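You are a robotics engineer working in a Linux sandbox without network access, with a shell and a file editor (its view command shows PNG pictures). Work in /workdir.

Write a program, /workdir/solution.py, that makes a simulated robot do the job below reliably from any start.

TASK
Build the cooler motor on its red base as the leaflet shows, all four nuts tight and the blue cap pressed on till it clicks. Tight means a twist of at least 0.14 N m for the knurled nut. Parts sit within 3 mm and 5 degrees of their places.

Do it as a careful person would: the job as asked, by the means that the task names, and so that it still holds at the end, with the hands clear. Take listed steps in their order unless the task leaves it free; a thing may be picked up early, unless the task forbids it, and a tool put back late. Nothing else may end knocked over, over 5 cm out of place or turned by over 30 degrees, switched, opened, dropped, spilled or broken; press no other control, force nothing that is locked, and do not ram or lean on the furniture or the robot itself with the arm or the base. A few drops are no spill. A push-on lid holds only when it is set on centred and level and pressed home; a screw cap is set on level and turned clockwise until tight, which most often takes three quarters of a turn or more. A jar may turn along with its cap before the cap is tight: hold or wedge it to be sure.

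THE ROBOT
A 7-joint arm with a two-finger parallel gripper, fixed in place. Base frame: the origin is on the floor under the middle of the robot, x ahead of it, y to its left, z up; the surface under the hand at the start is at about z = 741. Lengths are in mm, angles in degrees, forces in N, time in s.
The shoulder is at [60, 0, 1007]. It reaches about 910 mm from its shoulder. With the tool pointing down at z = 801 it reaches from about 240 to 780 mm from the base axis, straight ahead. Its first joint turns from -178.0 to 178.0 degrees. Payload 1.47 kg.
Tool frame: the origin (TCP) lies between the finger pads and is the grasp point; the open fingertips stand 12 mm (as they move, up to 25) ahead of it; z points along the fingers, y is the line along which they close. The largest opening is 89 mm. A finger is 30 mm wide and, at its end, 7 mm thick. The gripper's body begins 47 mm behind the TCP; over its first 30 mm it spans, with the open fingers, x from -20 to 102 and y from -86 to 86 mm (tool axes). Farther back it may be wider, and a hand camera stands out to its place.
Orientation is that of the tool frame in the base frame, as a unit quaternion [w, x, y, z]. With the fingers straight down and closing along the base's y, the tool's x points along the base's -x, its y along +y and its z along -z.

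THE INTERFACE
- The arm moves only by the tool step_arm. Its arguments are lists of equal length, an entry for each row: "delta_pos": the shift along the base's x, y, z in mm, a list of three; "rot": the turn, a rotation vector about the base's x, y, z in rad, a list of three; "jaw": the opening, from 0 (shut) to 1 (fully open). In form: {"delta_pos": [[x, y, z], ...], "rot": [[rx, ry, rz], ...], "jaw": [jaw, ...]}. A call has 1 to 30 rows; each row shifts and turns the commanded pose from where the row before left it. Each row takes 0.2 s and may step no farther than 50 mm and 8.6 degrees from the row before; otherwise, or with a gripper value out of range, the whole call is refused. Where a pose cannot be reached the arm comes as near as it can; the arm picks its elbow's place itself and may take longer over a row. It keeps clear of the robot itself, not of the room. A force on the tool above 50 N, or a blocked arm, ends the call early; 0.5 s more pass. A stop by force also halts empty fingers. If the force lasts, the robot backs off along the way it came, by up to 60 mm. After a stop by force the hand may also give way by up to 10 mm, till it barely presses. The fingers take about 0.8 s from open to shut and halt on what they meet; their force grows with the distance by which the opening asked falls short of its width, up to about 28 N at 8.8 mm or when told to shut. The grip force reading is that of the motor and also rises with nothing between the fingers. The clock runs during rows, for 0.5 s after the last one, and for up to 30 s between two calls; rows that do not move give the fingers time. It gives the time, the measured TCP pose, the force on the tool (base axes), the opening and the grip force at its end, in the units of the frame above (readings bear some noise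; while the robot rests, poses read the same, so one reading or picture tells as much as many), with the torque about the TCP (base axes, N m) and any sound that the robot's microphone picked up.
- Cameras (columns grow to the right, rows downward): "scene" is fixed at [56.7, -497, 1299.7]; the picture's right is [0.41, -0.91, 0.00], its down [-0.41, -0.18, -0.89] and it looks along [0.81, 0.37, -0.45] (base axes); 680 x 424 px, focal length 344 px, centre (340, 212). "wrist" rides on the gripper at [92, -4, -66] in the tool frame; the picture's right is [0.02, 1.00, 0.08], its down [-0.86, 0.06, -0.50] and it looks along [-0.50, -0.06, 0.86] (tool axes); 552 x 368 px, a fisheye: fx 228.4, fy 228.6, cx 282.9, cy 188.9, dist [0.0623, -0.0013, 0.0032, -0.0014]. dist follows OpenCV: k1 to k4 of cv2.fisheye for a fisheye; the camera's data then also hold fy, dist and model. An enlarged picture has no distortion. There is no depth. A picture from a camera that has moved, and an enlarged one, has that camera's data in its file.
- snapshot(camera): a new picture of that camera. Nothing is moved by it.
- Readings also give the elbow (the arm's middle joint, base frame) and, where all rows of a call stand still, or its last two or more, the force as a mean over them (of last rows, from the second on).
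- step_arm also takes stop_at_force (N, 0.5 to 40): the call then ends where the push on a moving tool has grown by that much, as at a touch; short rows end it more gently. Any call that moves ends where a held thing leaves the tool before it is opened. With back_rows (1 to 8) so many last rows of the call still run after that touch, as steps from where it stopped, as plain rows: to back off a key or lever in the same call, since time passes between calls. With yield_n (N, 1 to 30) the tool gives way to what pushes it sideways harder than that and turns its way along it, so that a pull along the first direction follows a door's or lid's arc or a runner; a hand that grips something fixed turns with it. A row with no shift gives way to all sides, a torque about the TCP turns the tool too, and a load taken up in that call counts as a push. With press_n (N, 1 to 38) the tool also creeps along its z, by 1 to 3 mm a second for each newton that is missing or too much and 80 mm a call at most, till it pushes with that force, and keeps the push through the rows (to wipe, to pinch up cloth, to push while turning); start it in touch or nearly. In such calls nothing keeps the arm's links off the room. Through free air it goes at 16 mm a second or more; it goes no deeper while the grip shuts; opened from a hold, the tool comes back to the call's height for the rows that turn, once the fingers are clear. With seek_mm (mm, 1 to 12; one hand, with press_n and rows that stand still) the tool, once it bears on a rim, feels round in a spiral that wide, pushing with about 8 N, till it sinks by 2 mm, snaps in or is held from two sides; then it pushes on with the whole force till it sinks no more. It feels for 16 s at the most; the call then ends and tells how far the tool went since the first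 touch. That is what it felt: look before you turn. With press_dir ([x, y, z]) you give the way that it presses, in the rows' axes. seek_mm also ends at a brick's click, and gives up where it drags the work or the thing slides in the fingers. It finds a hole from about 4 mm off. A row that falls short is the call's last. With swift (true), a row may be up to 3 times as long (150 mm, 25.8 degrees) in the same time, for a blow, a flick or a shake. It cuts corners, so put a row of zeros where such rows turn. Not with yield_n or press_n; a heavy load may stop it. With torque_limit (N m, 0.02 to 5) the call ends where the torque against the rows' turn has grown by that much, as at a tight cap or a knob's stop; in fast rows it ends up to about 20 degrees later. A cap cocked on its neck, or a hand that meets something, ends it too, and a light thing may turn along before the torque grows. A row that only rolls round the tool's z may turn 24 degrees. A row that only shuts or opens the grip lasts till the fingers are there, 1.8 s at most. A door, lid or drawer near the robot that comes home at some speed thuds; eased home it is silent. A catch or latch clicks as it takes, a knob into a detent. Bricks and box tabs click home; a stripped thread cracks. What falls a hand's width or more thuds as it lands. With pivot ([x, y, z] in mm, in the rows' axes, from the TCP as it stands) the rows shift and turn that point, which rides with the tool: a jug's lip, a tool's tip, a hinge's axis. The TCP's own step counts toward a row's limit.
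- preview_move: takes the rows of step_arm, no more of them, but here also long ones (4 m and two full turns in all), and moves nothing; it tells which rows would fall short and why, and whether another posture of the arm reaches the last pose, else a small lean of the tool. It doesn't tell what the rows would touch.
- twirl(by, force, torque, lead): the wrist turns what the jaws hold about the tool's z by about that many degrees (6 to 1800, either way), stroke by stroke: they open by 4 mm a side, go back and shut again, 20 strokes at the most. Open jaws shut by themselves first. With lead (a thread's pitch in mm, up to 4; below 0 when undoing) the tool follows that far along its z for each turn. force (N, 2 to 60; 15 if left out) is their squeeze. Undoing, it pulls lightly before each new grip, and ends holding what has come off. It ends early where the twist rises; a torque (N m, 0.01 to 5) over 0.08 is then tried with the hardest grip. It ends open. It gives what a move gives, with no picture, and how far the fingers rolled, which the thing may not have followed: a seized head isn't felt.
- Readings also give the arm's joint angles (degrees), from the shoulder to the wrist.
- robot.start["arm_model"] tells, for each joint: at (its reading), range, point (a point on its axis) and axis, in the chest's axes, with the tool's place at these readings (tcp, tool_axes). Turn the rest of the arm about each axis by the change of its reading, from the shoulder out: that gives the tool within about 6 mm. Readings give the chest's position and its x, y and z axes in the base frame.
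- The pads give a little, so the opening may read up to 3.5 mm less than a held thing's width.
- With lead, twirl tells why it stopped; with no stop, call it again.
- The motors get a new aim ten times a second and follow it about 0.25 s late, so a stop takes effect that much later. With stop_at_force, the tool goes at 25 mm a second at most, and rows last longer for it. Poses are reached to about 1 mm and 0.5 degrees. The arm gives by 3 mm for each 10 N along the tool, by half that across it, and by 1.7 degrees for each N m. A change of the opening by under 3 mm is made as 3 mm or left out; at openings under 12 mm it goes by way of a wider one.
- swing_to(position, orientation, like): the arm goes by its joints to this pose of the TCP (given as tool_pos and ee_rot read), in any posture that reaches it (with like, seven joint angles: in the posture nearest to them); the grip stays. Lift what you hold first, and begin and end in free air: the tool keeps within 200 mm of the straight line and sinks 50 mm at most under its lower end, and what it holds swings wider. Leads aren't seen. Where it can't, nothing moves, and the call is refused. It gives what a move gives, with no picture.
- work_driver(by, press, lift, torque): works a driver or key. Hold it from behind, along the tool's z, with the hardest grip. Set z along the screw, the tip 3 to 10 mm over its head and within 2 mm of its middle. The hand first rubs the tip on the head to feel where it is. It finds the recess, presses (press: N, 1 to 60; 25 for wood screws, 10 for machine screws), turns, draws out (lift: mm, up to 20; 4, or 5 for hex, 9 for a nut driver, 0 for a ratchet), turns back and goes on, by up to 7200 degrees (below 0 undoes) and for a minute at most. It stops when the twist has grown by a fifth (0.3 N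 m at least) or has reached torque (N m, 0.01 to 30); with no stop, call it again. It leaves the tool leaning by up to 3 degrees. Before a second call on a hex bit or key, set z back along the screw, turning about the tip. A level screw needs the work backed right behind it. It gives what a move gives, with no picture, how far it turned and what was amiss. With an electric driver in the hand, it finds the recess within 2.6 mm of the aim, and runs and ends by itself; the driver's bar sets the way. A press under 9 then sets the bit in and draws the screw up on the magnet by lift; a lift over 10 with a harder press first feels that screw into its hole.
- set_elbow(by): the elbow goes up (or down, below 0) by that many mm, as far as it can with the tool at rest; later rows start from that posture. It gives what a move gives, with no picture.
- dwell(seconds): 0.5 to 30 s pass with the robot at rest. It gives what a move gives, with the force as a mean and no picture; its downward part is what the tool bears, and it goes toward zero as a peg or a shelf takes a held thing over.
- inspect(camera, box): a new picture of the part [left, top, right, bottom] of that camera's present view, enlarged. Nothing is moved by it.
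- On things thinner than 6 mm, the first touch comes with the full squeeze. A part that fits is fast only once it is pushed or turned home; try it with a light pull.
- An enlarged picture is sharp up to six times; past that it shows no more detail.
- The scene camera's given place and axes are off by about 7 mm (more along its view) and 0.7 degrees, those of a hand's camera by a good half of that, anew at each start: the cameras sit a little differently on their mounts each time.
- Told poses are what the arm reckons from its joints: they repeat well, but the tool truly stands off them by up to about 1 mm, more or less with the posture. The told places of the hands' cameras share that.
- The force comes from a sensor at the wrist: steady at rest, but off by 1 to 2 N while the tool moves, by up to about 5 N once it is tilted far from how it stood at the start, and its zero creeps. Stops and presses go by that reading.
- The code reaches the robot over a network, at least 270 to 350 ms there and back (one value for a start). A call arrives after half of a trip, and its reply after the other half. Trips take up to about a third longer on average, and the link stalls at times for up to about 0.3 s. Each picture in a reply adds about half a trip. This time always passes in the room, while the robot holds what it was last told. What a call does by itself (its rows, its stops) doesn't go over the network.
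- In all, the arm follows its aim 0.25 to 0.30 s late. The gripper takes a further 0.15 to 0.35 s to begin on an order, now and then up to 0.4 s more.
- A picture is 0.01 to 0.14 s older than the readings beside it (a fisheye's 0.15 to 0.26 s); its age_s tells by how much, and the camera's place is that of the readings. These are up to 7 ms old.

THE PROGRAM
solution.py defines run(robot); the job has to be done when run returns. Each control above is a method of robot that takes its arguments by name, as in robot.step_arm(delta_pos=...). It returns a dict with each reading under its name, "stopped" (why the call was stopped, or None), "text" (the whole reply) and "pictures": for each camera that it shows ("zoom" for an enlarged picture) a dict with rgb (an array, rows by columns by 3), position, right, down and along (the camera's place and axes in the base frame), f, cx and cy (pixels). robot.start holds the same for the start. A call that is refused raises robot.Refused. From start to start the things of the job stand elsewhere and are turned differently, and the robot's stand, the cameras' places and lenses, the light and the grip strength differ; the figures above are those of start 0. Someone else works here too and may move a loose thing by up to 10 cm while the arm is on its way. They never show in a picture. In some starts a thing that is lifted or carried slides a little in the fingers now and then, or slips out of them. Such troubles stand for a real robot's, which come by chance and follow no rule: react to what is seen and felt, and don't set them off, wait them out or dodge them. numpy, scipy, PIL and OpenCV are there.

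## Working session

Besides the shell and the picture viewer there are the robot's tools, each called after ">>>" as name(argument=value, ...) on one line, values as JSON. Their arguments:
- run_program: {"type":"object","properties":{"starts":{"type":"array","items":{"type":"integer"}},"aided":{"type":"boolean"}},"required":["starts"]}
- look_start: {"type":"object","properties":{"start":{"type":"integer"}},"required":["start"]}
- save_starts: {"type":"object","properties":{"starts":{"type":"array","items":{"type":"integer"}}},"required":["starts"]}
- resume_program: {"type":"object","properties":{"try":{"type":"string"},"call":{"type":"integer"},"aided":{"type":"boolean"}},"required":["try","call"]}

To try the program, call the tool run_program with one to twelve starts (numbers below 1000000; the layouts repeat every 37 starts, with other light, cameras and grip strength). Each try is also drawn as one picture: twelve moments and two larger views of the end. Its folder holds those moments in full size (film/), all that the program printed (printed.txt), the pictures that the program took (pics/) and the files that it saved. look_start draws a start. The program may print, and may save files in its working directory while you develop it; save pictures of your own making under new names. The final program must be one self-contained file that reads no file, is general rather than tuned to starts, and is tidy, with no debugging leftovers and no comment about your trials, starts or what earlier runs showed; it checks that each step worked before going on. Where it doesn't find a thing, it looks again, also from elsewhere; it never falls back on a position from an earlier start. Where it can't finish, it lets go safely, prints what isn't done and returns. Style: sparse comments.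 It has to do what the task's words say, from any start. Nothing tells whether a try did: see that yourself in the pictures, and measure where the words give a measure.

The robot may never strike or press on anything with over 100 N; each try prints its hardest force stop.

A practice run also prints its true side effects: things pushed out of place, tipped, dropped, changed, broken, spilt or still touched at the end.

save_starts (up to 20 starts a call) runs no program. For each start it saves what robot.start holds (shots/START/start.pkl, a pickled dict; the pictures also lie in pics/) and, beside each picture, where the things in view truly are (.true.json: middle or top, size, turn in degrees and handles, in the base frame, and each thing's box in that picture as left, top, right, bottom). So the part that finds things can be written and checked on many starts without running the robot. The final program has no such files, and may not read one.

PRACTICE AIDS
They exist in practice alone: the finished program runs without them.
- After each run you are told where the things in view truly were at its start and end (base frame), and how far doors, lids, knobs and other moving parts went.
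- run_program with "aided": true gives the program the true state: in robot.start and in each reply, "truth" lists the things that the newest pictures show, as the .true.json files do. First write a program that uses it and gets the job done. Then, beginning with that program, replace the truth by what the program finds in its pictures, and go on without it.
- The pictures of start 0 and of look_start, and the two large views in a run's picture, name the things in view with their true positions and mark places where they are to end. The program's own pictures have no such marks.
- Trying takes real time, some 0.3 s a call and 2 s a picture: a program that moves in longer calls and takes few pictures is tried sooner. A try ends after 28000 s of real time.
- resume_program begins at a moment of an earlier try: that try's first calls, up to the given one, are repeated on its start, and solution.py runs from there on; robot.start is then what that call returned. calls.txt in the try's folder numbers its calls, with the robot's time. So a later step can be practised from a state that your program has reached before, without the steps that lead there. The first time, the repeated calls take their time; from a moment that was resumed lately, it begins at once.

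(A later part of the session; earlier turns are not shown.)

```bash
cd /workdir && cat src/f_room.py && sed -n 1,400p src/g_job.py
```

```text
# ---------------------------------------------------------------- room for the hand

def box_points(low, high, step):
    axes = [np.linspace(a, b, int(np.ceil((b - a) / step)) + 1) for a, b in zip(low, high)]
    points = np.stack(np.meshgrid(*axes), -1).reshape(-1, 3)
    return points[((points == low) | (points == high)).any(1)]


@lru_cache(maxsize=64)
def hand_points(width):
    body = [((-21, -52, -85), (28, 52, -47)), ((-38, -50, -155), (38, 50, -85)), ((-58, -18, -123), (-33, 18, -84))]
    return np.vstack([box_points(low, high, 8) for low, high in hand_boxes(width)]
                     + [box_points(np.array(low, float), np.array(high, float), 13) for low, high in body])


def hand_balls(tool, width, mount):
    """The hand, its camera and the forearm as rows of centre and radius."""
    hand = tool(hand_points(round(width)))
    housing = mount([0, 0, -13])
    balls = [(*tool(housing), 20), (*tool([0, 0, -175]), 48)]
    balls += [(*tool(housing + t * (np.array([35, 0, -125]) - housing)), 11) for t in (0.35, 0.6, 0.85)]
    flange = tool([0, 0, -247])
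    inward = SHOULDER - flange
    wrist = flange + 76 * unit(inward - (inward @ tool.R[:, 2]) * tool.R[:, 2])
    balls += [(*flange, 55), (*wrist, 62), (*tool([0, 0, -210]), 46)]
    balls += [(*(wrist + k * unit(SHOULDER - wrist)), 58) for k in (60, 120, 180)]
    return np.vstack([np.c_[hand, np.zeros(len(hand))], balls])


def lowest_corner(tool, width):
    return tool([[x, 0, finger_tip(width)] for x in (-15, 15)])[:, 2].min()


def side_gaps(balls, columns):
    """From each ball's centre to each column that stands on the table (rows of x, y, radius and top)."""
    return np.hypot(balls[:, :1] - columns[:, 0], balls[:, 1:2] - columns[:, 1]) - columns[:, 2]


def clearance(balls, columns):
    columns = columns[columns[:, 3] > (balls[:, 2] - balls[:, 3]).min() - 40]
    if not len(columns):
        return 40.0
    side, over = side_gaps(balls, columns), balls[:, 2:3] - columns[:, 3]
    gap = np.where((side > 0) & (over > 0), np.hypot(side, over), np.maximum(side, over))
    return float(min(40.0, (gap - balls[:, 3:]).min()))


def columns_of(kind, pose):
    part = PARTS[kind]
    if 20 < pose.tilt < 160:
        radii = [(z, 7 if kind == "rotor" and not 12 < z < 45 else part.radius)
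                 for z in np.linspace(0, part.height, int(part.height / 8) + 2)]
        return [(*pose([0, 0, z])[:2], r * pose.s, pose([0, 0, z])[2] + r * pose.s) for z, r in radii]
    local = {
        "board": [(x, y, 12, 10) for x in np.linspace(-36, 36, 5) for y in np.linspace(-76, 76, 10)]
                 + [(x, y, 3, 20) for x in (-23.5, 23.5) for y in (-63, -21, 21, 63)],
        "rotor": [(0, 0, 22.5, 41), (0, 0, 7, 128)],
        "fan": [(0, 0, 50, 10.5), (0, 0, 15, 21)],
        "stator": [(0, 0, 41, 41)] + [(x * 0.75, y * 0.75, 20, 29) for x, y in CORNERS],
        "bracket": [(0, 0, 21, 14)] + [(x * k, y * k, 9, 6) for x, y in CORNERS for k in (0.65, 1)],
    }.get(kind, [(0, 0, part.radius, part.height)])
    return [(*pose([x, y, z])[:2], r * pose.s, pose([x, y, z])[2]) for x, y, r, z in local]


def motor_columns(base, done):
    """What stands on the base's plate after these steps."""
    local = [(0, 0, 20, SEAT_TOP)] + [(x, y, 3.5, STUD_TOP) for x, y in CORNERS]
    local += [(x, y, r, top) for x, y in CORNERS for name, r, top in
              (("lower spacer", 7, 40), ("stator", 12, 57), ("upper spacer", 7, 84), ("bracket", 10, 101)) if name in done]
    local += [(0, 0, r, top) for name, r, top in
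              (("stator", 44, 69), ("rotor", 10, 149), ("bracket", 36, 99), ("fan", 51, 137)) if name in done]
    return [(*base([x, y, z])[:2], r * base.s, base([x, y, z])[2]) for x, y, r, z in local]


def leaflet_columns(ends):
    """The card leans back by about 30 degrees from its foot."""
    if ends is None:
        return []
    back = np.cross(unit(ends[1] - ends[0]), UP)
    return [(*(foot + (d + 12) * back)[:2], 16, foot[2] + 1.8 * d + 25)
            for foot in np.linspace(*ends, 22) for d in range(0, 160, 15)]



# ---------------------------------------------------------------- the bench: what stands where

class Thing:
    """A loose thing; for the one in the hand, pose is in the tool frame and seen is how the camera saw it there."""

    def __init__(self, kind, pose):
        self.kind, self.pose = kind, pose
        self.width = self.shape = self.seen = None


# Places of the hand over the table, and the patches that it looks at from each.
SURVEY = [((470, 0), [(520, 0)]), ((470, -280), [(520, -220), (520, -420)]), ((680, -260), [(790, -220), (790, -420)]),
          ((690, 0), [(790, 0), (650, 0)]), ((680, 260), [(790, 220), (790, 420)]), ((470, 280), [(520, 220), (520, 420)])]
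MARGINS = [((520, 440), [(760, 620), (520, 630)]), ((380, 300), [(350, 450), (370, 220)]), ((380, 0), [(370, 0)]),
           ((380, -300), [(370, -220), (350, -450)]), ((520, -440), [(520, -630), (760, -620)])]

# Tool poses round the base for calibrating the camera: outward, sideways, up, spin, lean.
CALIBRATION = [(-60, 60, 240, 0, 0), (-30, 0, 210, 80, 0), (-90, 0, 240, 160, 0), (-20, 0, 290, 60, 20),
               (-20, -70, 210, 0, 22), (-30, 20, 200, -80, 0), (-20, -40, 210, -160, 0), (-75, 0, 185, 0, 0)]
SEEN = 0.3
AHEAD = 4.0  # The hand's body fits between the studs with the motor's axis this far on the camera's side of the TCP.


class Bench:
    def __init__(self, robot):
        self.arm = Arm(robot)
        self.table, self.scale, self.surveys = 741.0, 1.0, 0
        self.base = self.leaflet = self.load = None
        self.things, self.done, self.refuted = [], [], []

    def height(self, level):
        return self.table + level * self.scale

    def level(self, p):
        return (p[2] - self.table) / self.scale

    def axis(self, k, level=0.0):
        """A point on stud k, or on the motor's axis if k is None."""
        return self.base([*((0, 0) if k is None else CORNERS[k]), level])

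    def loose(self, kind):
        return [thing for thing in self.things if thing.kind == kind]

    def missing(self, kind):
        used = sum(STEPS[name].kind == kind for name in self.done) + (self.load is not None and self.load.kind == kind)
        return PARTS[kind].count - len(self.loose(kind)) - used

    def columns(self, *ignored):
        plate = [(0, 0, 60)] + [(x, y, 28) for x, y in CORNERS] + [(1.4 * x, 1.4 * y, 15) for x, y in CORNERS]
        rows = [(*self.base([x, y, 0])[:2], r * self.scale, self.height(PLATE_TOP)) for x, y, r in plate]
        rows += leaflet_columns(self.leaflet) + motor_columns(self.base, self.done)
        for thing in self.things:
            if thing not in ignored:
                rows += columns_of(thing.kind, thing.pose)
        return np.array(rows)

    def overhead(self, pose, height=200):
        """The pose, raised until the hand and its load pass over everything."""
        hang = 0 if self.load is None else max(0.0, -(pose.R @ self.load.pose.p)[2] - 25)
        return within_reach(Pose(at_height(pose.p, max(pose.p[2], self.table + height + hang)), pose.R))

    def wandered(self):
        joints = self.arm.reply["joint angles"]
        return abs(joints[2]) > 15 or abs(joints[4]) > 100 or self.arm.samples < 2

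    def straighten(self):
        """Returns the arm to its plain posture if it has wandered from it."""
        if self.wandered():
            with contextlib.suppress(Trouble):
                self.arm.unwind(self.arm.aim.p, self.arm.aim.R)

    def rise(self):
        """Goes well above everything and into the plain posture."""
        with contextlib.suppress(Short):
            self.arm.follow(self.overhead(self.arm.aim, 270))
        self.straighten()

    def travel(self, goal):
        arm = self.arm
        start, end = self.overhead(arm.aim), self.overhead(goal)
        way = [start]
        if norm(end.p - start.p) > 150:
            for pose in (start, end):
                excess = norm((pose.p - SHOULDER)[:2]) - 690
                if excess > 25:
                    way.append(pose.shifted(-excess * along(azimuth(pose.p))))
        try:
            arm.follow(*way, end)
        except Short:
            self.rise()
            arm.unwind(self.overhead(end, 270).p, end.R)
            arm.follow(end)
        self.straighten()
        if end.p[2] > goal.p[2] + 1:
            aside = norm((end.p - goal.p)[:2]) > 1 and end.p[2] > goal.p[2] + 50
            arm.follow(*([goal.shifted(50 * UP)] if aside else []), goal)

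    def lowest(self, pose, columns):
        """The lowest height of the TCP there at which the hand and its load pass over everything."""
        part = PARTS[self.load.kind]
        load = (pose @ self.load.pose)(np.vstack([ring(part.radius, z * part.height, ANY, n=12)[:, :3] for z in (0, 0.35, 1)]))
        balls = np.vstack([hand_balls(pose, self.arm.width, self.arm.mount), np.c_[load, np.zeros(len(load))]])
        floor = np.where(side_gaps(balls, columns) < balls[:, 3:] + 16, columns[:, 3] + 12, 0).max(1, initial=self.table + 25)
        return pose.p[2] + (floor + balls[:, 3] - balls[:, 2]).max()

    def carry(self, *goals):
        """Takes the load to the last goal by way of the others, low enough for a slip to do little harm."""
        arm, columns = self.arm, self.columns()
        poses = [arm.aim]
        for goal in goals:
            poses += path(poses[-1], Pose(at_height(goal.p, arm.aim.p[2]), goal.R), 25)
        need = ndimage.maximum_filter1d(np.array([self.lowest(pose, columns) for pose in poses]), 3)
        need[[0, -1]] = np.maximum(need[[0, -1]], (arm.aim.p[2], goal.p[2]))
        rows = np.arange(len(poses))
        heights = (ndimage.grey_closing(need, 7) - 22 * np.abs(rows[:, None] - rows)).max(1)
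        way = [within_reach(Pose(at_height(pose.p, z), pose.R)) for pose, z in zip(poses, heights)]
        log("carry", (heights[::2] - self.table).round().astype(int))
        try:
            arm.follow(goal, through=path(arm.aim, way[0], 20) + way[1:])
        except Short:
            self.rise()
            self.travel(goal)

    def viewpoint(self, point, R):
        """The tool's pose at which the camera looks down on the point."""
        return self.overhead(Pose(point - at_height(R @ self.arm.mount.p, 0) * 0.85, R))

    def survey(self, places=SURVEY):
        """Pictures of the table, taken from somewhat different places each time."""
        arm, views, R = self.arm, [], tool_axes(0, 25)
        shift = along(140 * self.surveys) * (20, 45, 0) * (self.surveys > 0)
        self.surveys += 1
        with contextlib.suppress(Short):
            arm.follow(self.overhead(arm.aim, 280))
        if self.load is None:
            arm.grip(FULL_OPEN)
        for i, (place, targets) in enumerate(places):
            (arm.go if i else arm.unwind)(at_height(place, self.table + 320) + shift, R)
            views += [arm.look(at_height(target, self.table) + shift / 2, 165) for target in targets]
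        keep("survey", views)
        return views

    def outline(self, close):
        """The shape by which the motor is known as it now stands, from afar or from close by."""
        if "fan" in self.done:
            level = STEPS["fan"].home
            return Shape([ring(49.9, level + 2.5, BRIGHT, n=64)] + close * [ring(14.3, level + 20.7, BRIGHT, n=24)])
        if not close and not self.done:
            return SHAPES["plate"]
        return Shape([PLATE_EDGES] + close * [STUD_TIPS], solids=("stator" in self.done) * [(0, 0, 46, 39, 57)])

    def find_base(self, views, sizes):
        poses = [upright((0, 0, self.table), yaw, s) for yaw in range(0, 90, 6) for s in sizes]
        shape, found = self.outline(False), []
        for view in views:
            for _, pose in scan(view, shape, poses, 2.5, 2):
                pose = fit([view], shape, pose, [3, 3, 0, 0, 0, 5, np.ptp(sizes)], reach=5)
                if pose.share > 0.6 and pose.score > SEEN and ("fan" in self.done or colour_fits(view, "plate", pose)):
                    found.append(pose)
        if not found:
            raise Trouble("the red base is not in view")
        return max(found, key=lambda pose: pose.score)

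    def see_base(self, reach, turns=(0,)):
        shape, view = self.outline(True), self.arm.look(self.base([0, 0, 70]), 80)
        _, found = search(view, shape, [self.base.spun(a) for a in turns], reach)
        found = fit([view], shape, found, [3, 3, 0, 0, 0, 3, 0], reach=1.5)
        note("base" if reach > 2 else "recheck", view, shape, found, self.base)
        return found

    def hover(self, R):
        """Puts the camera over the motor and takes the base's pose afresh."""
        for again in (False, True):
            if again:
                found = self.find_base(self.survey(), [self.scale])
                self.base = upright(found.p, self.base.yaw + wrap(found.yaw - self.base.yaw, 90), self.scale)
            self.travel(self.viewpoint(self.base.p, R))
            for reach, turns in ((3, [0]), (10, sorted(range(-44, 45, 2), key=abs))):
                found = self.see_base(reach, turns)
                if found.score > 0.45:
                    self.base = found
                    return
        raise Trouble("the base is not where it was")

    def on_base(self, p):
        return np.abs(self.base.inverse()(p)[:2]).max() < 60

    def floor_at(self, p):
        """The height at which a loose part would rest there."""
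        if self.on_base(p):
            return self.height(SEAT_TOP if norm((p - self.base.p)[:2]) < 20 else PLATE_TOP)
        for board in self.loose("board"):
            if np.all(np.abs(board.pose.inverse()(p)[:2]) < (46, 86)):
                return self.height(BOARD_TOP)
        return self.table

    def failures(self, kind, pose):
        """The yaws at which taking such a part from there has failed."""
        middle = pose([0, 0, PARTS[kind].height / 2])
        return [yaw for other, place, yaw in self.refuted if other == kind and norm(place - middle) < 6]

    def credit(self, kind, pose, view):
        """How likely it is that a match in this view is a loose part, given the things that are known."""
        middle = pose(shape_of(kind, pose).middle)
        others = [other for other in self.things if other.kind != "board" and {kind, other.kind} != {"rotor", "stand"}]
        core = {"board": 0, "bracket": 21, "stator": 41}
        for other in others:
            gap = norm((middle - other.pose([0, 0, min(30, PARTS[other.kind].height / 2)]))[:2])
            if gap < 0.8 * sum(core.get(k, PARTS[k].radius) for k in (kind, other.kind)):
                return 0.0
        rise = (view.camera.p - middle) / (view.camera.p - middle)[2]
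        sight = np.array([(*(middle + z * rise), 0) for z in np.arange(self.table - middle[2], 150, 5)])
        fixed = np.array(leaflet_columns(self.leaflet) + motor_columns(self.base, self.done))
        if clearance(sight[sight[:, 2] > middle[2]], fixed) < 0 or norm((middle - self.base.p)[:2]) < 3.5:
            return 0.0
        known = np.array([*fixed] + [column for other in others for column in columns_of(other.kind, other.pose)])
        doubts = len(self.failures(kind, pose)) + (clearance(sight, known) < 0)
        return 0.75 ** doubts

    def find(self, kind, views, poses, floor):
        part, shape = PARTS[kind], shape_of(kind, poses[0])
        step = float(np.clip(part.radius / 25, 0.8 if poses[0].tilt < 45 else 1.1, 2.5))
        found = [(score, pose, view) for view in views for score, pose in scan(view, shape, poses, step, part.count + 8)
                 if kind == "board" or abs(self.floor_at(pose(shape.middle)) - floor) < 2]
        fitted = []
        for _, pose, view in sorted(found, key=lambda f: -f[0]):
            if len(fitted) < 4 * part.count + 8 and self.credit(kind, pose, view):
                pose = fit([view], shape, search(view, shape, [pose], 3)[1], [3, 3, 0, 0, 0, 5, 0],
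                           reach=min(3, 0.4 + part.radius / 25))
                fitted.append((pose.score * min(1, pose.share / 0.8) * colour_fits(view, kind, pose), pose, view))
        fitted = [(score * self.credit(kind, pose, view), pose, view) for score, pose, view in fitted]
        debug(kind, floor, fitted)
        enough = 0.47 if poses[0].tilt > 45 else {"rotor": 0.36, "nut": 0.52, "spacer": 0.52, "bearing": 0.52}.get(kind, 0.45)
        for score, pose, view in sorted(fitted, key=lambda f: -f[0]):
            if score > enough and self.missing(kind) > 0 and self.credit(kind, pose, view):
                self.things.append(Thing(kind, pose))

    def find_parts(self, views):
        """Adds the parts that are not accounted for: standing ones first, then lying ones."""
        floors = [self.height(level) for level in (0, BOARD_TOP, PLATE_TOP)]
        special = {"board": floors[:1], "stand": floors[:1], "rotor": [self.table + 1.1],
                   "spacer": [floors[1], floors[0], floors[2]], "bearing": floors + [self.height(SEAT_TOP)] * (not self.done)}
        for kind, part in PARTS.items():
            for floor in special.get(kind, floors):
                if self.missing(kind) > 0:
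                    self.find(kind, views, [upright((0, 0, floor), yaw, self.scale)
                                            for yaw in range(0, part.period or 1, 5)], floor)
        for kind, lying in LYING.items():
            for floor in floors:
                if self.missing(kind) > 0:
                    turns = {"rotor": range(0, 360, 4), "cap": range(0, 360, 15)}.get(kind, range(0, 180, 10))
                    self.find(kind, views, [Pose((0, 0, floor + lying.height * self.scale),
                                                 turn(UP, a) @ turn((0, 1, 0), lying.tilt), self.scale) for a in turns], floor)
        log("things", [(t.kind, *t.pose.p[:2].round().astype(int).tolist(), round(t.pose.score, 2)) + (round(t.pose.tilt),) * (t.pose.tilt > 5) for t in self.things], {k: self.missing(k) for k in PARTS if self.missing(k)})

    def look_again(self, wanted):
        views = self.survey()
        self.things = []
        self.find_parts(views)
        if not self.loose(wanted):
            self.find_parts(self.survey(MARGINS))
        if not self.loose(wanted):
            self.refuted = []

    def square_axes(self):
        """The upright tool, turned so that it fits between the studs."""
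        outward = azimuth(self.base.p)
        return tool_axes(outward + wrap(self.base.yaw - outward, 90))

    def touch_seat(self):
        """The table's height, from a light touch on the rim of the bearing seat; None if that is not what was touched."""
        arm, width = self.arm, 28 * self.scale
        arm.jaw = width / FULL_OPEN
        self.hover(self.square_axes())
        rim = self.axis(None, SEAT_TOP) - self.square_axes() @ (AHEAD, 0, finger_tip(width))
        self.travel(Pose(rim + 7 * UP, self.square_axes()))
        touched = arm.feel(rim - 7 * UP, 4, 1.5)
        error = arm.push(4, rim[2] - 8) - rim[2] if touched else None
        arm.follow(self.overhead(arm.aim))
        log("touch error", error)
        return self.table + error if touched and abs(error) < 3 else None

    def prepare(self):
        """Finds the base, calibrates the camera on it and finds the parts."""
        arm = self.arm
        arm.mount, arm.slant = arm.told_mount, (0, 0)
        tiles = self.survey()
        base = self.find_base(tiles, (0.96, 1, 1.04))
        outward, views, mounts = azimuth(base.p), [], []
        for out, side, up, spin, lean in CALIBRATION:
            p = base.p + out * along(outward) + side * along(outward + 90) + up * UP
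            R = tool_axes(outward, lean) @ turn(UP, -spin)
            while stretch(p, R) > 625:
                p -= 5 * along(outward)
            arm.unwind(p, R)
            arm.weigh()
            views.append(arm.look(base([0, 0, 50]), 95))
            mounts.append(arm.tool.inverse() @ views[-1].tool @ arm.told_mount)
        told = Pose(np.mean([m.p for m in mounts], axis=0), Rotation.from_matrix([m.R for m in mounts]).mean().as_matrix())
        for view in views + tiles:
            view.tool = view.tool @ arm.told_mount @ told.inverse()
        arm.told_mount = told
        keep("calibration", views)
        arm.mount, arm.slant, self.base = calibrate(views, told, base)
        self.table, self.scale = self.base.p[2], self.base.s
        arm.mount, arm.slant, self.base = calibrate(views, told, self.base, self.touch_seat())
        self.table, self.scale = self.base.p[2], self.base.s
        tiles = [view.corrected(arm.mount, arm.slant) for view in tiles]
        self.leaflet = find_leaflet(tiles, self.table)
        log("leaflet", None if self.leaflet is None else self.leaflet[:, :2].round().tolist())
        self.find_parts(tiles)


# ---------------------------------------------------------------- taking and setting down loose parts

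# offset: where along the tool's x the part is held; purpose: to "fit" it, to "move" it or to "right" it.
Grasp = namedtuple("Grasp", "yaw lean offset width purpose")


def opening(width):
    return min(FULL_OPEN, width + 8.5)


class Handling(Bench):
    def holding(self):
        return self.load is not None and -3.5 < self.arm.width - self.load.width < 2.5

    def grasp_pose(self, thing, grasp):
        kind, part, R = thing.kind, PARTS[thing.kind], tool_axes(grasp.yaw, grasp.lean)
        if thing.pose.tilt > 45:
            floor = thing.pose.p[2] - LYING[kind].height * self.scale
            spot = thing.pose([0, 0, LYING[kind].corner if grasp.purpose == "right" else part.height / 2])
            spot = at_height(spot, floor + (4 if kind == "rotor" else 1.3))
        else:
            spot = thing.pose([0, 0, 1.5 if grasp.lean and kind in ("bearing", "nut", "cap", "sleeve") else part.grip])
        slope = np.sin(np.radians(grasp.lean))
        return Pose(spot + (15 * abs(slope) + grasp.offset * slope) * UP - R @ [grasp.offset, 0, finger_tip(grasp.width)], R)

    def righting(self, thing):
        """The grasps by which a lying part can be stood up: its top has to point at the robot, from not too near."""
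        part, reach = PARTS[thing.kind], at_height(thing.pose.p - SHOULDER, 0)
        if thing.kind not in ("rotor", "cap") and thing.pose.R[:, 2] @ reach > 0:
            thing.pose = thing.pose.spun(180, (0, 0, part.height / 2))
        grasp = Grasp(heading(-thing.pose.R[:, 2]), 55, -15, part.width * self.scale, "right")
        tool = self.grasp_pose(thing, grasp)
        return [grasp] * bool(abs(wrap(grasp.yaw - azimuth(tool.p))) < 50 and norm((tool.p - SHOULDER)[:2]) > 560)

    def grasp_choices(self, thing):
        """Groups of grasps, the most wanted group first."""
        kind, part, outward = thing.kind, PARTS[thing.kind], azimuth(thing.pose.p)
        width = part.width * self.scale

        def group(yaws, lean, offsets, width=width, purpose="move", spin=150):
            return [Grasp(yaw, lean, offset, width, purpose)
                    for yaw in yaws if abs(wrap(yaw - outward)) <= spin for offset in offsets]

        if thing.pose.tilt > 45:
            yield self.righting(thing)
            sides = heading(thing.pose.R[:, 2]) + np.array([0, 180])
            ends, length = [] if kind == "rotor" else sides + 90, part.height * self.scale
            yield group(sides, 0, [0])
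            yield group(sides, 0, [-9, 9]) + group(ends, 0, [0, -11, 11], length)
            yield group(sides, 0, [-length / 2 - 8, length / 2 + 8] * (kind != "rotor"))
            for lean in (15, 30, 45, -15, -30):
                offsets, spin = [-15 * np.sign(lean)], 60 if lean > 30 else 150
                yield group(sides, lean, offsets, spin=spin) + group(ends, lean, offsets, length, spin=spin)
            return
        any_yaw = outward + np.arange(-150, 151, 10)
        square = thing.pose.yaw + np.arange(0, 360, 90 if kind == "stator" else 45)
        yield group(square if part.period else any_yaw, 0, [AHEAD * (kind in ("bearing", "stator"))], purpose="fit")
        yield group([] if part.period else any_yaw, 0, [-11, 11])
        for lean, spin in [(lean, 55) for lean in (12, 20, 28, 35, 41, 47, 53)] + [(lean, 150) for lean in (15, -15, 28, -28)]:
            yield group(square if kind == "stator" else any_yaw, lean, [-np.clip(lean, -12.5, 12.5)], spin=spin)

    def room_for(self, tool, width, columns):
        """The gap round the open hand at this pose; far below zero if the arm can't lift anything from there."""
        if max(stretch(tool.p, tool.R), stretch(tool.p + 75 * UP, tool.R)) > 638:
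            return -100.0
        return clearance(hand_balls(tool, opening(width), self.arm.mount), columns)

    def plan_grasp(self, thing):
        """Ways to take the thing, as (merit, thing, grasp)."""
        columns, top = self.columns(thing), thing.pose([0, 0, PARTS[thing.kind].height])
        for margin in (2.5, -1):
            for group in self.grasp_choices(thing):
                plans = []
                for grasp in group:
                    tool = self.grasp_pose(thing, grasp)
                    gap = self.room_for(tool, grasp.width, columns[columns[:, 3] > lowest_corner(tool, grasp.width) - 0.5])
                    if gap > margin:
                        sight = np.linspace(top, tool(self.arm.mount.p), 16)[2:]
                        view = clearance(np.c_[sight, np.full(len(sight), 6)], columns)
                        cost = abs(wrap(grasp.yaw - azimuth(tool.p))) / 40 + abs(grasp.lean)
                        cost += (grasp.purpose == "move") * (15 + 0.7 * thing.pose.tilt) - 250 * self.on_base(top)
                        cost += sum(12 - abs(wrap(grasp.yaw - yaw, 180)) / 9 for yaw in self.failures(thing.kind, thing.pose))
                        plans.append((min(gap, 12) + 0.5 * min(view, 2) - cost - thing.pose.tilt, thing, grasp))
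                if plans:
                    return plans
```

```bash
cd /workdir && sed -n 400,850p src/g_job.py
```

```text
                    return plans
        return []

    def spot(self, thing, reach):
        """Takes a close look at a loose part and corrects its pose; gives the tool's pose at that moment."""
        part, pose, shape = PARTS[thing.kind], thing.pose, shape_of(thing.kind, thing.pose)
        view = self.arm.look(pose([0, 0, part.height * 0.55]), max(part.radius, part.height * 0.5) + 4 + reach)
        turns = np.arange(-6, 7, 3) if (part.period or pose.tilt > 45) and reach > 3 else [0]
        _, found = search(view, shape, [pose.spun(a, shape.middle) for a in turns], reach)
        found = fit([view], shape, found, [3, 3, 0, 0, 0, 5, 0], reach=0.5 + part.radius / 40)
        note("spot " + thing.kind, view, shape, found, pose)
        if found.score < SEEN:
            raise Lost(f"the {thing.kind} is not where it was")
        thing.pose = found
        return view.tool

    def in_hand(self, held, reach=1.0, tilts=(0,)):
        """The held part's pose in the tool frame, as the camera sees it."""
        part, tool = PARTS[self.load.kind], self.arm.tool
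        view = self.arm.look((tool @ held)([0, 0, part.height * 0.55]), max(part.radius, part.height * 0.55) + 8 + reach)
        shape, grip = self.load.shape, held.inverse()([0, 0, 20]) * UP
        sigma, fits = [reach, 1, reach, 0.2, reach, 1 if part.period else 0, 0], []
        for depth in np.arange(0, reach, 1.5):
            guesses = [view.tool @ held.spun(a, grip, (0, 1, 0)).shifted(depth * UP) for a in tilts]
            fits.append(fit([view], shape, search(view, shape, guesses, reach)[1], sigma, view.tool.R))
            fits[-1].score -= 0.02 * max(0.0, norm(fits[-1](grip) - view.tool(held(grip))) - 6)
        found = max(fits, key=lambda pose: pose.score)
        note("hand " + self.load.kind, view, shape, found, view.tool @ held)
        seen = view.tool.inverse() @ found
        seen.score = found.score
        return seen

    def check_load(self):
        """Follows a part that has slid in the fingers; tells whether it has."""
        load = self.load
        if not self.holding():
            raise Lost(f"the {load.kind} slipped out of the fingers")
        seen = self.in_hand(load.seen)
        marks = load.shape.edges[:, :3]
        if seen.score < 0.75 * load.seen.score or np.abs(seen(marks) - load.seen(marks)).max() > 1.2:
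            seen = max(seen, self.in_hand(load.seen, 9, range(-56, 57, 4)), key=lambda pose: pose.score)
            log("SLID", seen.p - load.seen.p, np.degrees(rotvec(seen.R @ load.seen.R.T)), seen.score, load.seen.score)
            if seen.score < 0.2 * load.seen.score:
                raise Trouble(f"the {load.kind} has shifted in the fingers")
            if seen.score > max(SEEN, 0.5 * load.seen.score):
                load.pose, load.seen = seen @ load.seen.inverse() @ load.pose, seen
                return True
        return False

    def pick(self, thing, grasp):
        arm, kind, part, before = self.arm, thing.kind, PARTS[thing.kind], thing.pose
        log("pick", kind, thing.pose.p, round(thing.pose.tilt), *grasp)
        self.refuted.append((kind, before([0, 0, part.height / 2]), grasp.yaw))
        arm.jaw = opening(grasp.width) / FULL_OPEN
        self.travel(self.viewpoint(before([0, 0, part.height / 2]), tool_axes(grasp.yaw, grasp.lean)))
        self.spot(thing, 8)
        turned = np.degrees(rotvec(thing.pose.R @ before.R.T)[2])
        tool = self.grasp_pose(thing, grasp._replace(yaw=grasp.yaw + turned))
        self.travel(tool.shifted((part.height - part.grip + 8 if thing.pose.tilt < 45 else 25) * UP))
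        if arm.feel(tool.p, 5, 4) and arm.tool.p[2] > tool.p[2] + 3:
            raise Lost(f"something is in the way of the {kind}")
        held, shape = self.spot(thing, 3).inverse() @ thing.pose, shape_of(kind, thing.pose)
        if thing.pose.tilt > 45 or kind == "stator":
            across = held.R[:, np.abs(held.R[1]).argmax()]
            held = held.turned(aligning(across, unit(across * (0, 1, 0))), shape.middle)
        held.p[1] -= held(shape.middle)[1]
        self.load = Thing(kind, held)
        self.load.width, self.load.shape = grasp.width, shape
        self.things.remove(thing)
        arm.grip(0)
        log("grip", arm.width, arm.reply["grasp_force"], arm.force, held.p)
        if not self.holding():
            self.let_go()
            raise Lost(f"the fingers did not close on the {kind}")
        self.load.seen = self.in_hand(held)
        self.refuted.pop()

    def fetch(self, kind):
        """Ends with the upright hand on an upright part of this kind; awkward or lying parts are moved first."""
        for _ in range(5):
            plans = [plan for thing in self.loose(kind) for plan in self.plan_grasp(thing)]
            if not plans:
                raise Lost(f"no {kind} is found within reach")
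            _, thing, grasp = max(plans, key=lambda plan: plan[0])
            self.pick(thing, grasp)
            if grasp.purpose == "fit":
                return
            self.set_down(thing.pose.tilt > 45 and grasp.purpose == "move")
        raise Trouble(f"the {kind} would not stand up")

    def free_places(self, kind, lying):
        """Open places on the table within easy reach, the best first."""
        columns, radii = self.columns(), range(600, 701, 25) if lying else range(440, 661, 25)
        places = np.array([at_height(SHOULDER + r * along(a), self.table) for r in radii for a in range(-45, 46, 3)])
        places = places[places[:, 0] > 450]
        gaps = side_gaps(places, columns) - 0.5 * (columns[:, 3] - self.table)
        room = 100 if kind == "rotor" else PARTS[kind].radius + 35
        merit = np.minimum(gaps.min(1), room) - 0.06 * np.linalg.norm(places - self.arm.tool.p, axis=1)
        return [places[i] for i in np.argsort(-merit)[:30] if gaps[i].min() > room - 30]

    def plan_set_down(self, lying):
        """The tool's pose at which the load rests in its stand or on a free place, lying ready to be stood up."""
        load, kind, held = self.load, self.load.kind, self.load.pose
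        stands = self.loose("stand") if kind == "rotor" and not lying else []
        tilt, height = LYING[kind][1:3] if lying else (0, 0)
        axis = self.arm.aim.R @ held.R[:, 2]
        R0 = aligning(axis, turn(UP, heading(axis)) @ turn((0, 1, 0), tilt) @ UP) @ self.arm.aim.R
        columns, best = self.columns(*stands), (-50.0, None)
        for place in [stand.pose.p + UP for stand in stands] or self.free_places(kind, lying):
            for spin in range(-150, 151, 10):
                R = turn(UP, azimuth(place) + spin - heading(R0[:, 0])) @ R0
                tool = Pose(place + height * self.scale * UP - R @ held.p, R)
                tool = tool.shifted(at_height(place - (tool @ held)([0, 0, PARTS[kind].height / 2]), 0))
                gap = self.room_for(tool, load.width, columns)
                merit = min(gap, 10) - abs(wrap(tool.yaw - self.arm.aim.yaw)) / 200 - abs(spin) / 100
                if lying and gap > 0:
                    thing = Thing(kind, tool @ held)
                    rooms = [min(self.room_for(self.grasp_pose(thing, grasp), grasp.width, columns), 10)
                             - abs(wrap(grasp.yaw - azimuth(place))) / 15 for grasp in self.righting(thing)]
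                    merit += max(rooms + [-10]) - 10
                if gap > 0 and merit > best[0]:
                    best = merit, tool
            if best[0] > 5:
                break
        if best[1] is None:
            raise Trouble(f"there is no place to set the {kind} down")
        return best[1]

    def set_down(self, lying):
        arm, load = self.arm, self.load
        into_stand = load.kind == "rotor" and not lying
        over = (32 if into_stand else 20) * UP
        tool = self.plan_set_down(lying)
        self.carry(tool.shifted(over))
        with contextlib.suppress(Trouble):
            for _ in range(3 if load.kind == "rotor" or not load.shape.soft else 0):
                if not self.check_load():
                    break
                tool = self.plan_set_down(lying)
                self.carry(tool.shifted(over))
        for nudge in [(0, 0, 0)] + into_stand * [r * along(tool.yaw + a) for r in (3.5, 7) for a in (0, 180, 90, 270)]:
            if arm.width < 2.5:
                raise Lost(f"the {load.kind} slipped out of the fingers")
            if any(nudge):
                arm.follow(Pose(at_height(arm.aim.p, tool.p[2]) + over, tool.R), tool.shifted(over + nudge))
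            arm.feel(tool.p + nudge - 4 * UP, 3, 2.5)
            log("set down", (tool @ load.pose).p, arm.tool.p - tool.p, arm.reply["joint angles"], arm.force)
            if arm.tool.p[2] < tool.p[2] + 8:
                break
        self.let_go()
        self.things.append(Thing(load.kind, tool @ load.pose))
        if into_stand:
            with contextlib.suppress(Short):
                arm.go(arm.aim.p - 50 * tool.R[:, 2], step=20)

    def let_go(self):
        self.arm.grip(min(FULL_OPEN, max(self.arm.width, self.load.width) + 7))
        self.load = None


# ---------------------------------------------------------------- building the motor

PRESS = 42.0  # N
TIGHT = 0.14  # N m
PRESSED = ("bearing", "cap")
NUT_GRIP = 6.0
STROKE = 160.0
TRIES = 14
# Where to try for a guide, in mm outwards and sideways of where it is seen; a touch shoves the arm outwards.
NUDGES = [(-0.5, 0), (-0.8, 0), (-2, 0), (-0.7, 1.5), (-0.7, -1.5), (1.2, 0)]


class Job(Handling):
    def locate_tip(self, guide, k):
        """Where the top of a stud or of the shaft is."""
        guess = Pose(self.axis(k, STUD_TOP if guide == "stud" else SHAFT_TOP), s=self.scale)
        reach = 1.2 if guide == "stud" else 8
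        view = self.arm.look(guess.p, 10 + reach)
        found = fit([view], SHAPES[guide], search(view, SHAPES[guide], [guess], reach)[1], [3, 3, 0, 0, 0, 0, 0.02], reach=0.5)
        note(guide, view, SHAPES[guide], found, guess)
        return found.p if found.score > SEEN else guess.p

    def working_axes(self, k):
        """The upright tool, turned so that its fingers stay clear of the studs and the shaft."""
        if k is None:
            return self.square_axes()
        outward = azimuth(self.base.p)
        diagonal = heading(self.axis(k) - self.base.p)
        turns = (-25, 0, 25, 152, 208) if "rotor" in self.done else (0, 90, 180, 270)
        return tool_axes(outward + min((wrap(diagonal + a - outward) for a in turns), key=abs))

    def fitting_axes(self, k):
        """The tool's axes at which the load stands upright and square to the base."""
        held, period = self.load.pose, PARTS[self.load.kind].period
        R = tool_axes(azimuth(self.base.p)) if period else self.working_axes(k)
        R = aligning(R @ held.R[:, 2], UP) @ R
        return turn(UP, wrap(self.base.yaw - heading(R @ held.R[:, 0]), period)) @ R if period else R

    def load_level(self):
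        if not self.holding():
            raise Lost(f"the {self.load.kind} left the fingers")
        return self.level((self.arm.tool @ self.load.pose).p)

    def lower(self, step, entry, centre, R):
        """Lowers the held part at entry and leads it on towards centre, helping it over edges with a light push."""
        arm = self.arm

        def place(level):
            share = np.clip((step.mouth - 6 - level) / 20, 0, 1)
            return at_height(entry + share * (centre - entry), self.height(level)) - R @ self.load.pose.p

        above = Pose(place(step.mouth + 4), R)
        arm.follow(Pose(at_height(above.p, max(above.p[2], arm.aim.p[2])), R), above)
        bends = [level for level in (step.mouth - 6, step.mouth - 26) if level > step.release + 3]
        for level in bends + [step.release - 1.2]:
            while self.load_level() > level + 2.5:
                arm.feel(place(level), 6)
                reached = self.load_level()
                log("down", level, reached, (arm.tool.p - place(level))[:2], arm.force - arm.zero)
                if reached > level + 2.5:
                    arm.push(11, place(max(reached - 8, step.release))[2])
                    log("PUSHED", self.load_level())
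                    if self.load_level() > max(reached - 7, level + 2.5):
                        return self.load_level()
        return self.load_level()

    def find_guide(self, step, k, R):
        """Looks at the motor; gives points on the guide's line at its mouth and at its foot."""
        self.hover(R)
        entry = self.axis(k) if step.guide == "seat" else self.locate_tip(step.guide, k)
        return entry, entry if step.guide == "stud" or "upper bearing" in self.done else self.axis(k)

    def approach(self, point, R):
        """Carries the load to just over a point on the motor, round the motor rather than across it."""
        centre, goal = self.base.p, Pose(point - R @ self.load.pose.p, R)
        side = heading(self.arm.aim.p - centre)
        swing = wrap(heading(point - centre) - side) if norm((point - centre)[:2]) > PITCH else 0
        swing -= np.clip(swing, -40, 40)
        corners = np.linspace(side, side + swing, int(abs(swing) / 75 + 1.85))[1:]
        self.carry(*[within_reach(Pose(at_height(centre + 115 * along(a), goal.p[2]), R)) for a in corners],
                   Pose(at_height(goal.p, max(goal.p[2], self.lowest(goal, self.columns()))), R))

    def insert(self, step, k, guide):
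        """Puts the held part on its guide; gives the guide's line and the level that the part has reached."""
        arm = self.arm
        self.approach(at_height(guide[0], self.height(step.mouth + 12)), self.fitting_axes(k))
        base = self.see_base(2)
        sure = base.score > SEEN and norm(base.p - self.base.p) < 2 and not self.wandered()
        for tries, nudge in enumerate(NUDGES):
            if tries == 1 or not (tries or sure):
                guide = self.find_guide(step, k, self.fitting_axes(k))
            entry, centre = guide
            nudge = turn(UP, azimuth(entry)) @ (*(NUDGES[0] if self.check_load() else nudge), 0)
            if self.load.pose.tilt < 175:
                raise Trouble(f"the {step.kind} sits askew in the fingers")
            level = self.lower(step, entry + nudge, centre + nudge / 2, self.fitting_axes(k))
            if level < step.caught:
                return guide, level
            arm.lift((step.mouth + 5 - level) * self.scale, 8)
        raise Trouble(f"the {step.kind} does not find its guide")

    def press_home(self, step, k, guide, level):
        """Pushes the part down from that level with the fingertips; gives how far it then stands above its place."""
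        arm, part, (entry, centre) = self.arm, PARTS[step.kind], guide
        straddle = {"seat": 0, "stud": 8.5, "shaft": 15}[step.guide]
        width = {"stator": 62, "bracket": 32, "cap": 0}.get(step.kind, straddle) * self.scale
        top = at_height(centre, self.height(step.home + part.height) + finger_tip(width))
        top -= (step.guide == "seat") * AHEAD * self.working_axes(k)[:, 0]
        # A bearing finds its seat only if the fingertips drag the leaning shaft upright.
        lean = at_height(entry - centre, 0) * (level - SEAT_TOP) / (SHAFT_TOP - SEAT_TOP) * (step.kind == "bearing")
        over = top + lean + (level - step.home + 5) * self.scale * UP
        if arm.aim.p[2] < over[2]:
            arm.go(at_height(arm.aim.p, over[2]))
        arm.grip(width)
        arm.follow(Pose(at_height(over, arm.aim.p[2]), self.working_axes(k)))
        floor = top[2] - 4 if step.kind in PRESSED else top[2] + 1
        if not arm.feel(top + lean - 4 * UP, 6) and arm.tool.p[2] < top[2] - 3:
            return -4.0
        return arm.push(PRESS, floor, top if step.kind == "bearing" else None) - top[2]

    def seat(self, step, k, guide, level):
        """Lets go of the part and makes sure that it is home, by sight or else by touch."""
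        arm, gap = self.arm, None
        if self.load is not None:
            self.let_go()
        for press in (step.kind in PRESSED or level > step.release + 2.5, True, True, True):
            if press:
                if gap is not None and step.kind == "bearing":
                    guide = self.find_guide(step, k, self.working_axes(k))
                gap = self.press_home(step, k, guide, level)
                arm.lift(4)
                arm.grip(arm.width + 8)
            arm.lift(50)
            seen = self.offset_in_place(step, k)
            log("seat", level, gap, seen, arm.sounds)
            if gap is None and seen is not None and seen < 2.2:
                return
            if gap is not None and gap < -1.3 and seen is None:
                raise Lost(f"the {step.kind} is not on its guide")
            if gap is not None and gap < 2.2 and (step.kind != "cap" or "snap" in arm.sounds or "click" in arm.sounds):
                return
            level = step.mouth if gap is None else step.home + gap
        raise Stuck(f"the {step.kind} does not go home")

    def tighten(self, step, k, guide, level):
        """Runs the nut down in long strokes, then tightens it slowly with the fingers away from the shaft."""
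        arm, centre, width = self.arm, guide[1], PARTS["nut"].width * self.scale
        outward = azimuth(centre)
        held, self.load = self.load, None

        def hand(level):
            return at_height(centre, self.height(max(level, step.home) + NUT_GRIP) + finger_tip(width))

        def regrip(yaw):
            arm.jaw = (width + 5.5) / FULL_OPEN
            raised = Pose(hand(max(level, step.home + 4)), tool_axes(lean_and_yaw(arm.aim)[1]))
            poses = [arm.aim, raised] + roll(raised, yaw, raised.p)
            goal = Pose(hand(level), poses[-1].R)
            arm.rows(poses + [goal])
            log("regrip", arm.tool.p - goal.p, arm.force, arm.twist, arm.reply["joint angles"])
            if norm(arm.tool.p - goal.p) > 0.9:
                arm.lost_aim()
                arm.follow(goal)

        if held is None:
            level = step.home + 2
            arm.grip(width + 5.5)
            arm.go(at_height(centre, arm.aim.p[2]))
            arm.feel(hand(level), 5)
        if held is None or norm(held.pose.p[:2]) > 1.5 or held.pose.tilt < 178:
            regrip(outward + STROKE)
        for _ in range(14):
            yaw, arm.jaw = lean_and_yaw(arm.aim)[1], 0.0
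            lower = hand(level - (yaw - outward + STROKE) / 360) - hand(level)
            stopped = arm.rows([arm.aim] + roll(arm.aim, outward - STROKE, arm.aim.p + lower), torque_limit=0.11)
            level -= (yaw - lean_and_yaw(arm.tool)[1]) / 360
            log("stroke", level, bool(stopped), arm.tool.p - hand(level), arm.force, arm.twist, arm.width)
            if abs(arm.width - width) > 3.5:
                raise Lost("the nut is not on its stud")
            if stopped or level < step.home - 1.5:
                regrip(outward + wrap(heading(centre - self.base.p) - outward, 180) + 50)
                if self.twist_home():
                    arm.grip(width + 5.5)
                    arm.lift(30)
                    seen = self.offset_in_place(step, k)
                    if seen is not None and 3 < seen < 6.5 and level > step.home + 2:
                        raise Stuck("the nut has seized on its stud")
                    return
            regrip(outward + STROKE)
        raise Stuck("the nut does not get tight")

    def twist_home(self):
        """Turns the nut on in small steps; tells whether the twist, read at rest, has reached that of a tight nut."""
        arm = self.arm
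        zero, most = arm.twist, 0.0
        arm.grip(0)
        for _ in range(20):
            arm.rows(roll(arm.aim, lean_and_yaw(arm.aim)[1] - 4, arm.aim.p))
            most = max(most, arm.twist - zero)
            log("twist", lean_and_yaw(arm.tool)[1], arm.twist - zero, arm.force, arm.width, arm.reply["grasp_force"])
            if most > TIGHT + 0.045:
                break
        return most > TIGHT + 0.015

    def offset_in_place(self, step, k):
        """How far above its place the camera sees the part on its guide; None if it isn't there."""
        part, shape = PARTS[step.kind], SHAPES[step.kind]
        guess = upright(self.axis(k, step.home), self.base.yaw, self.scale)
        view = self.arm.look(guess([0, 0, part.height * 0.6]), max(part.radius, part.height * 0.42) + 12)
        frame = turn(UP, heading(view.camera.p - guess.p))
        guesses = [guess.shifted(frame @ (0, y, z)) for y in (0, -0.5, 0.5, -1, 1) for z in np.arange(-2, 9, 0.5)]
        found = fit([view], shape, search(view, shape, guesses, 0.2)[1], [0.1, 1, 3, 0, 0, 1, 0], frame)
        note("fitted " + step.kind, view, shape, found, guess)
        return found.p[2] - guess.p[2] if found.score > SEEN else None

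    def fit_part(self, name, k):
        """Fetches a part and fits it. After any trouble it looks again; a part lost over its guide may be on it."""
        step, maybe_on = STEPS[name], False
        finish = self.tighten if step.kind == "nut" else self.seat
        self.arm.sounds = ""
        for tries in range(TRIES):
            carried = False
            try:
                guide = self.find_guide(step, k, self.working_axes(k))
                seen_on = maybe_on and self.offset_in_place(step, k) is not None
                if tries and not seen_on:
                    self.look_again(step.kind)
                if maybe_on and (seen_on or self.missing(step.kind) > 0):
                    maybe_on = False
                    finish(step, k, self.find_guide(step, k, self.working_axes(k)), step.mouth)
                else:
                    self.fetch(step.kind)
                    carried = True
                    finish(step, k, *self.insert(step, k, guide))
                self.done.append(name)
                return
            except Trouble as trouble:
                log("TROUBLE", trouble)
                over_guide = norm((self.arm.tool.p - self.axis(k))[:2]) < 30
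                maybe_on |= carried and over_guide
                self.empty_hand(self.height(step.mouth) if over_guide else 0)
                if isinstance(trouble, Stuck) or tries == TRIES - 1:
                    raise

    def empty_hand(self, mouth):
        """Sets down a loose part that the hand still holds; one below the guide's mouth is let go where it is."""
        arm = self.arm
        if self.load is not None and arm.width > 2.5 and (arm.tool @ self.load.pose).p[2] > mouth:
            try:
                self.set_down(self.load.shape.soft)
            except Trouble:
                if self.load is not None and arm.width > 2.5:
                    arm.feel(at_height(arm.aim.p, self.table + 25), 4)
        self.load = None
        if arm.jaw == 0:
            arm.grip(arm.width + 7)

    def steps(self):
        studs = sorted(range(4), key=lambda k: -norm(self.axis(k) - SHOULDER))
        return [(name, k) for name, step in STEPS.items() for k in (studs if step.guide == "stud" else [None])]

    def build(self):
        for tries_left in (2, 1, 0):
            try:
                self.prepare()
                break
            except Trouble:
                if not tries_left:
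                    raise
        for name, k in self.steps():
            self.fit_part(name, k)

    def left_to_do(self):
        counts = {name: (4 if step.guide == "stud" else 1) - self.done.count(name) for name, step in STEPS.items()}
        return ", ".join(f"{count} x {name}" for name, count in counts.items() if count)

    def retire(self):
        self.travel(Pose((470, 0, self.table + 320), tool_axes(0, 25)))


def run(robot):
    job = Job(robot)
    try:
        job.build()
        print("The motor is built.")
    except Trouble as trouble:
        print(f"Stopped: {trouble}. Not done: {job.left_to_do()}.")
    with contextlib.suppress(Trouble):
        job.retire()
```

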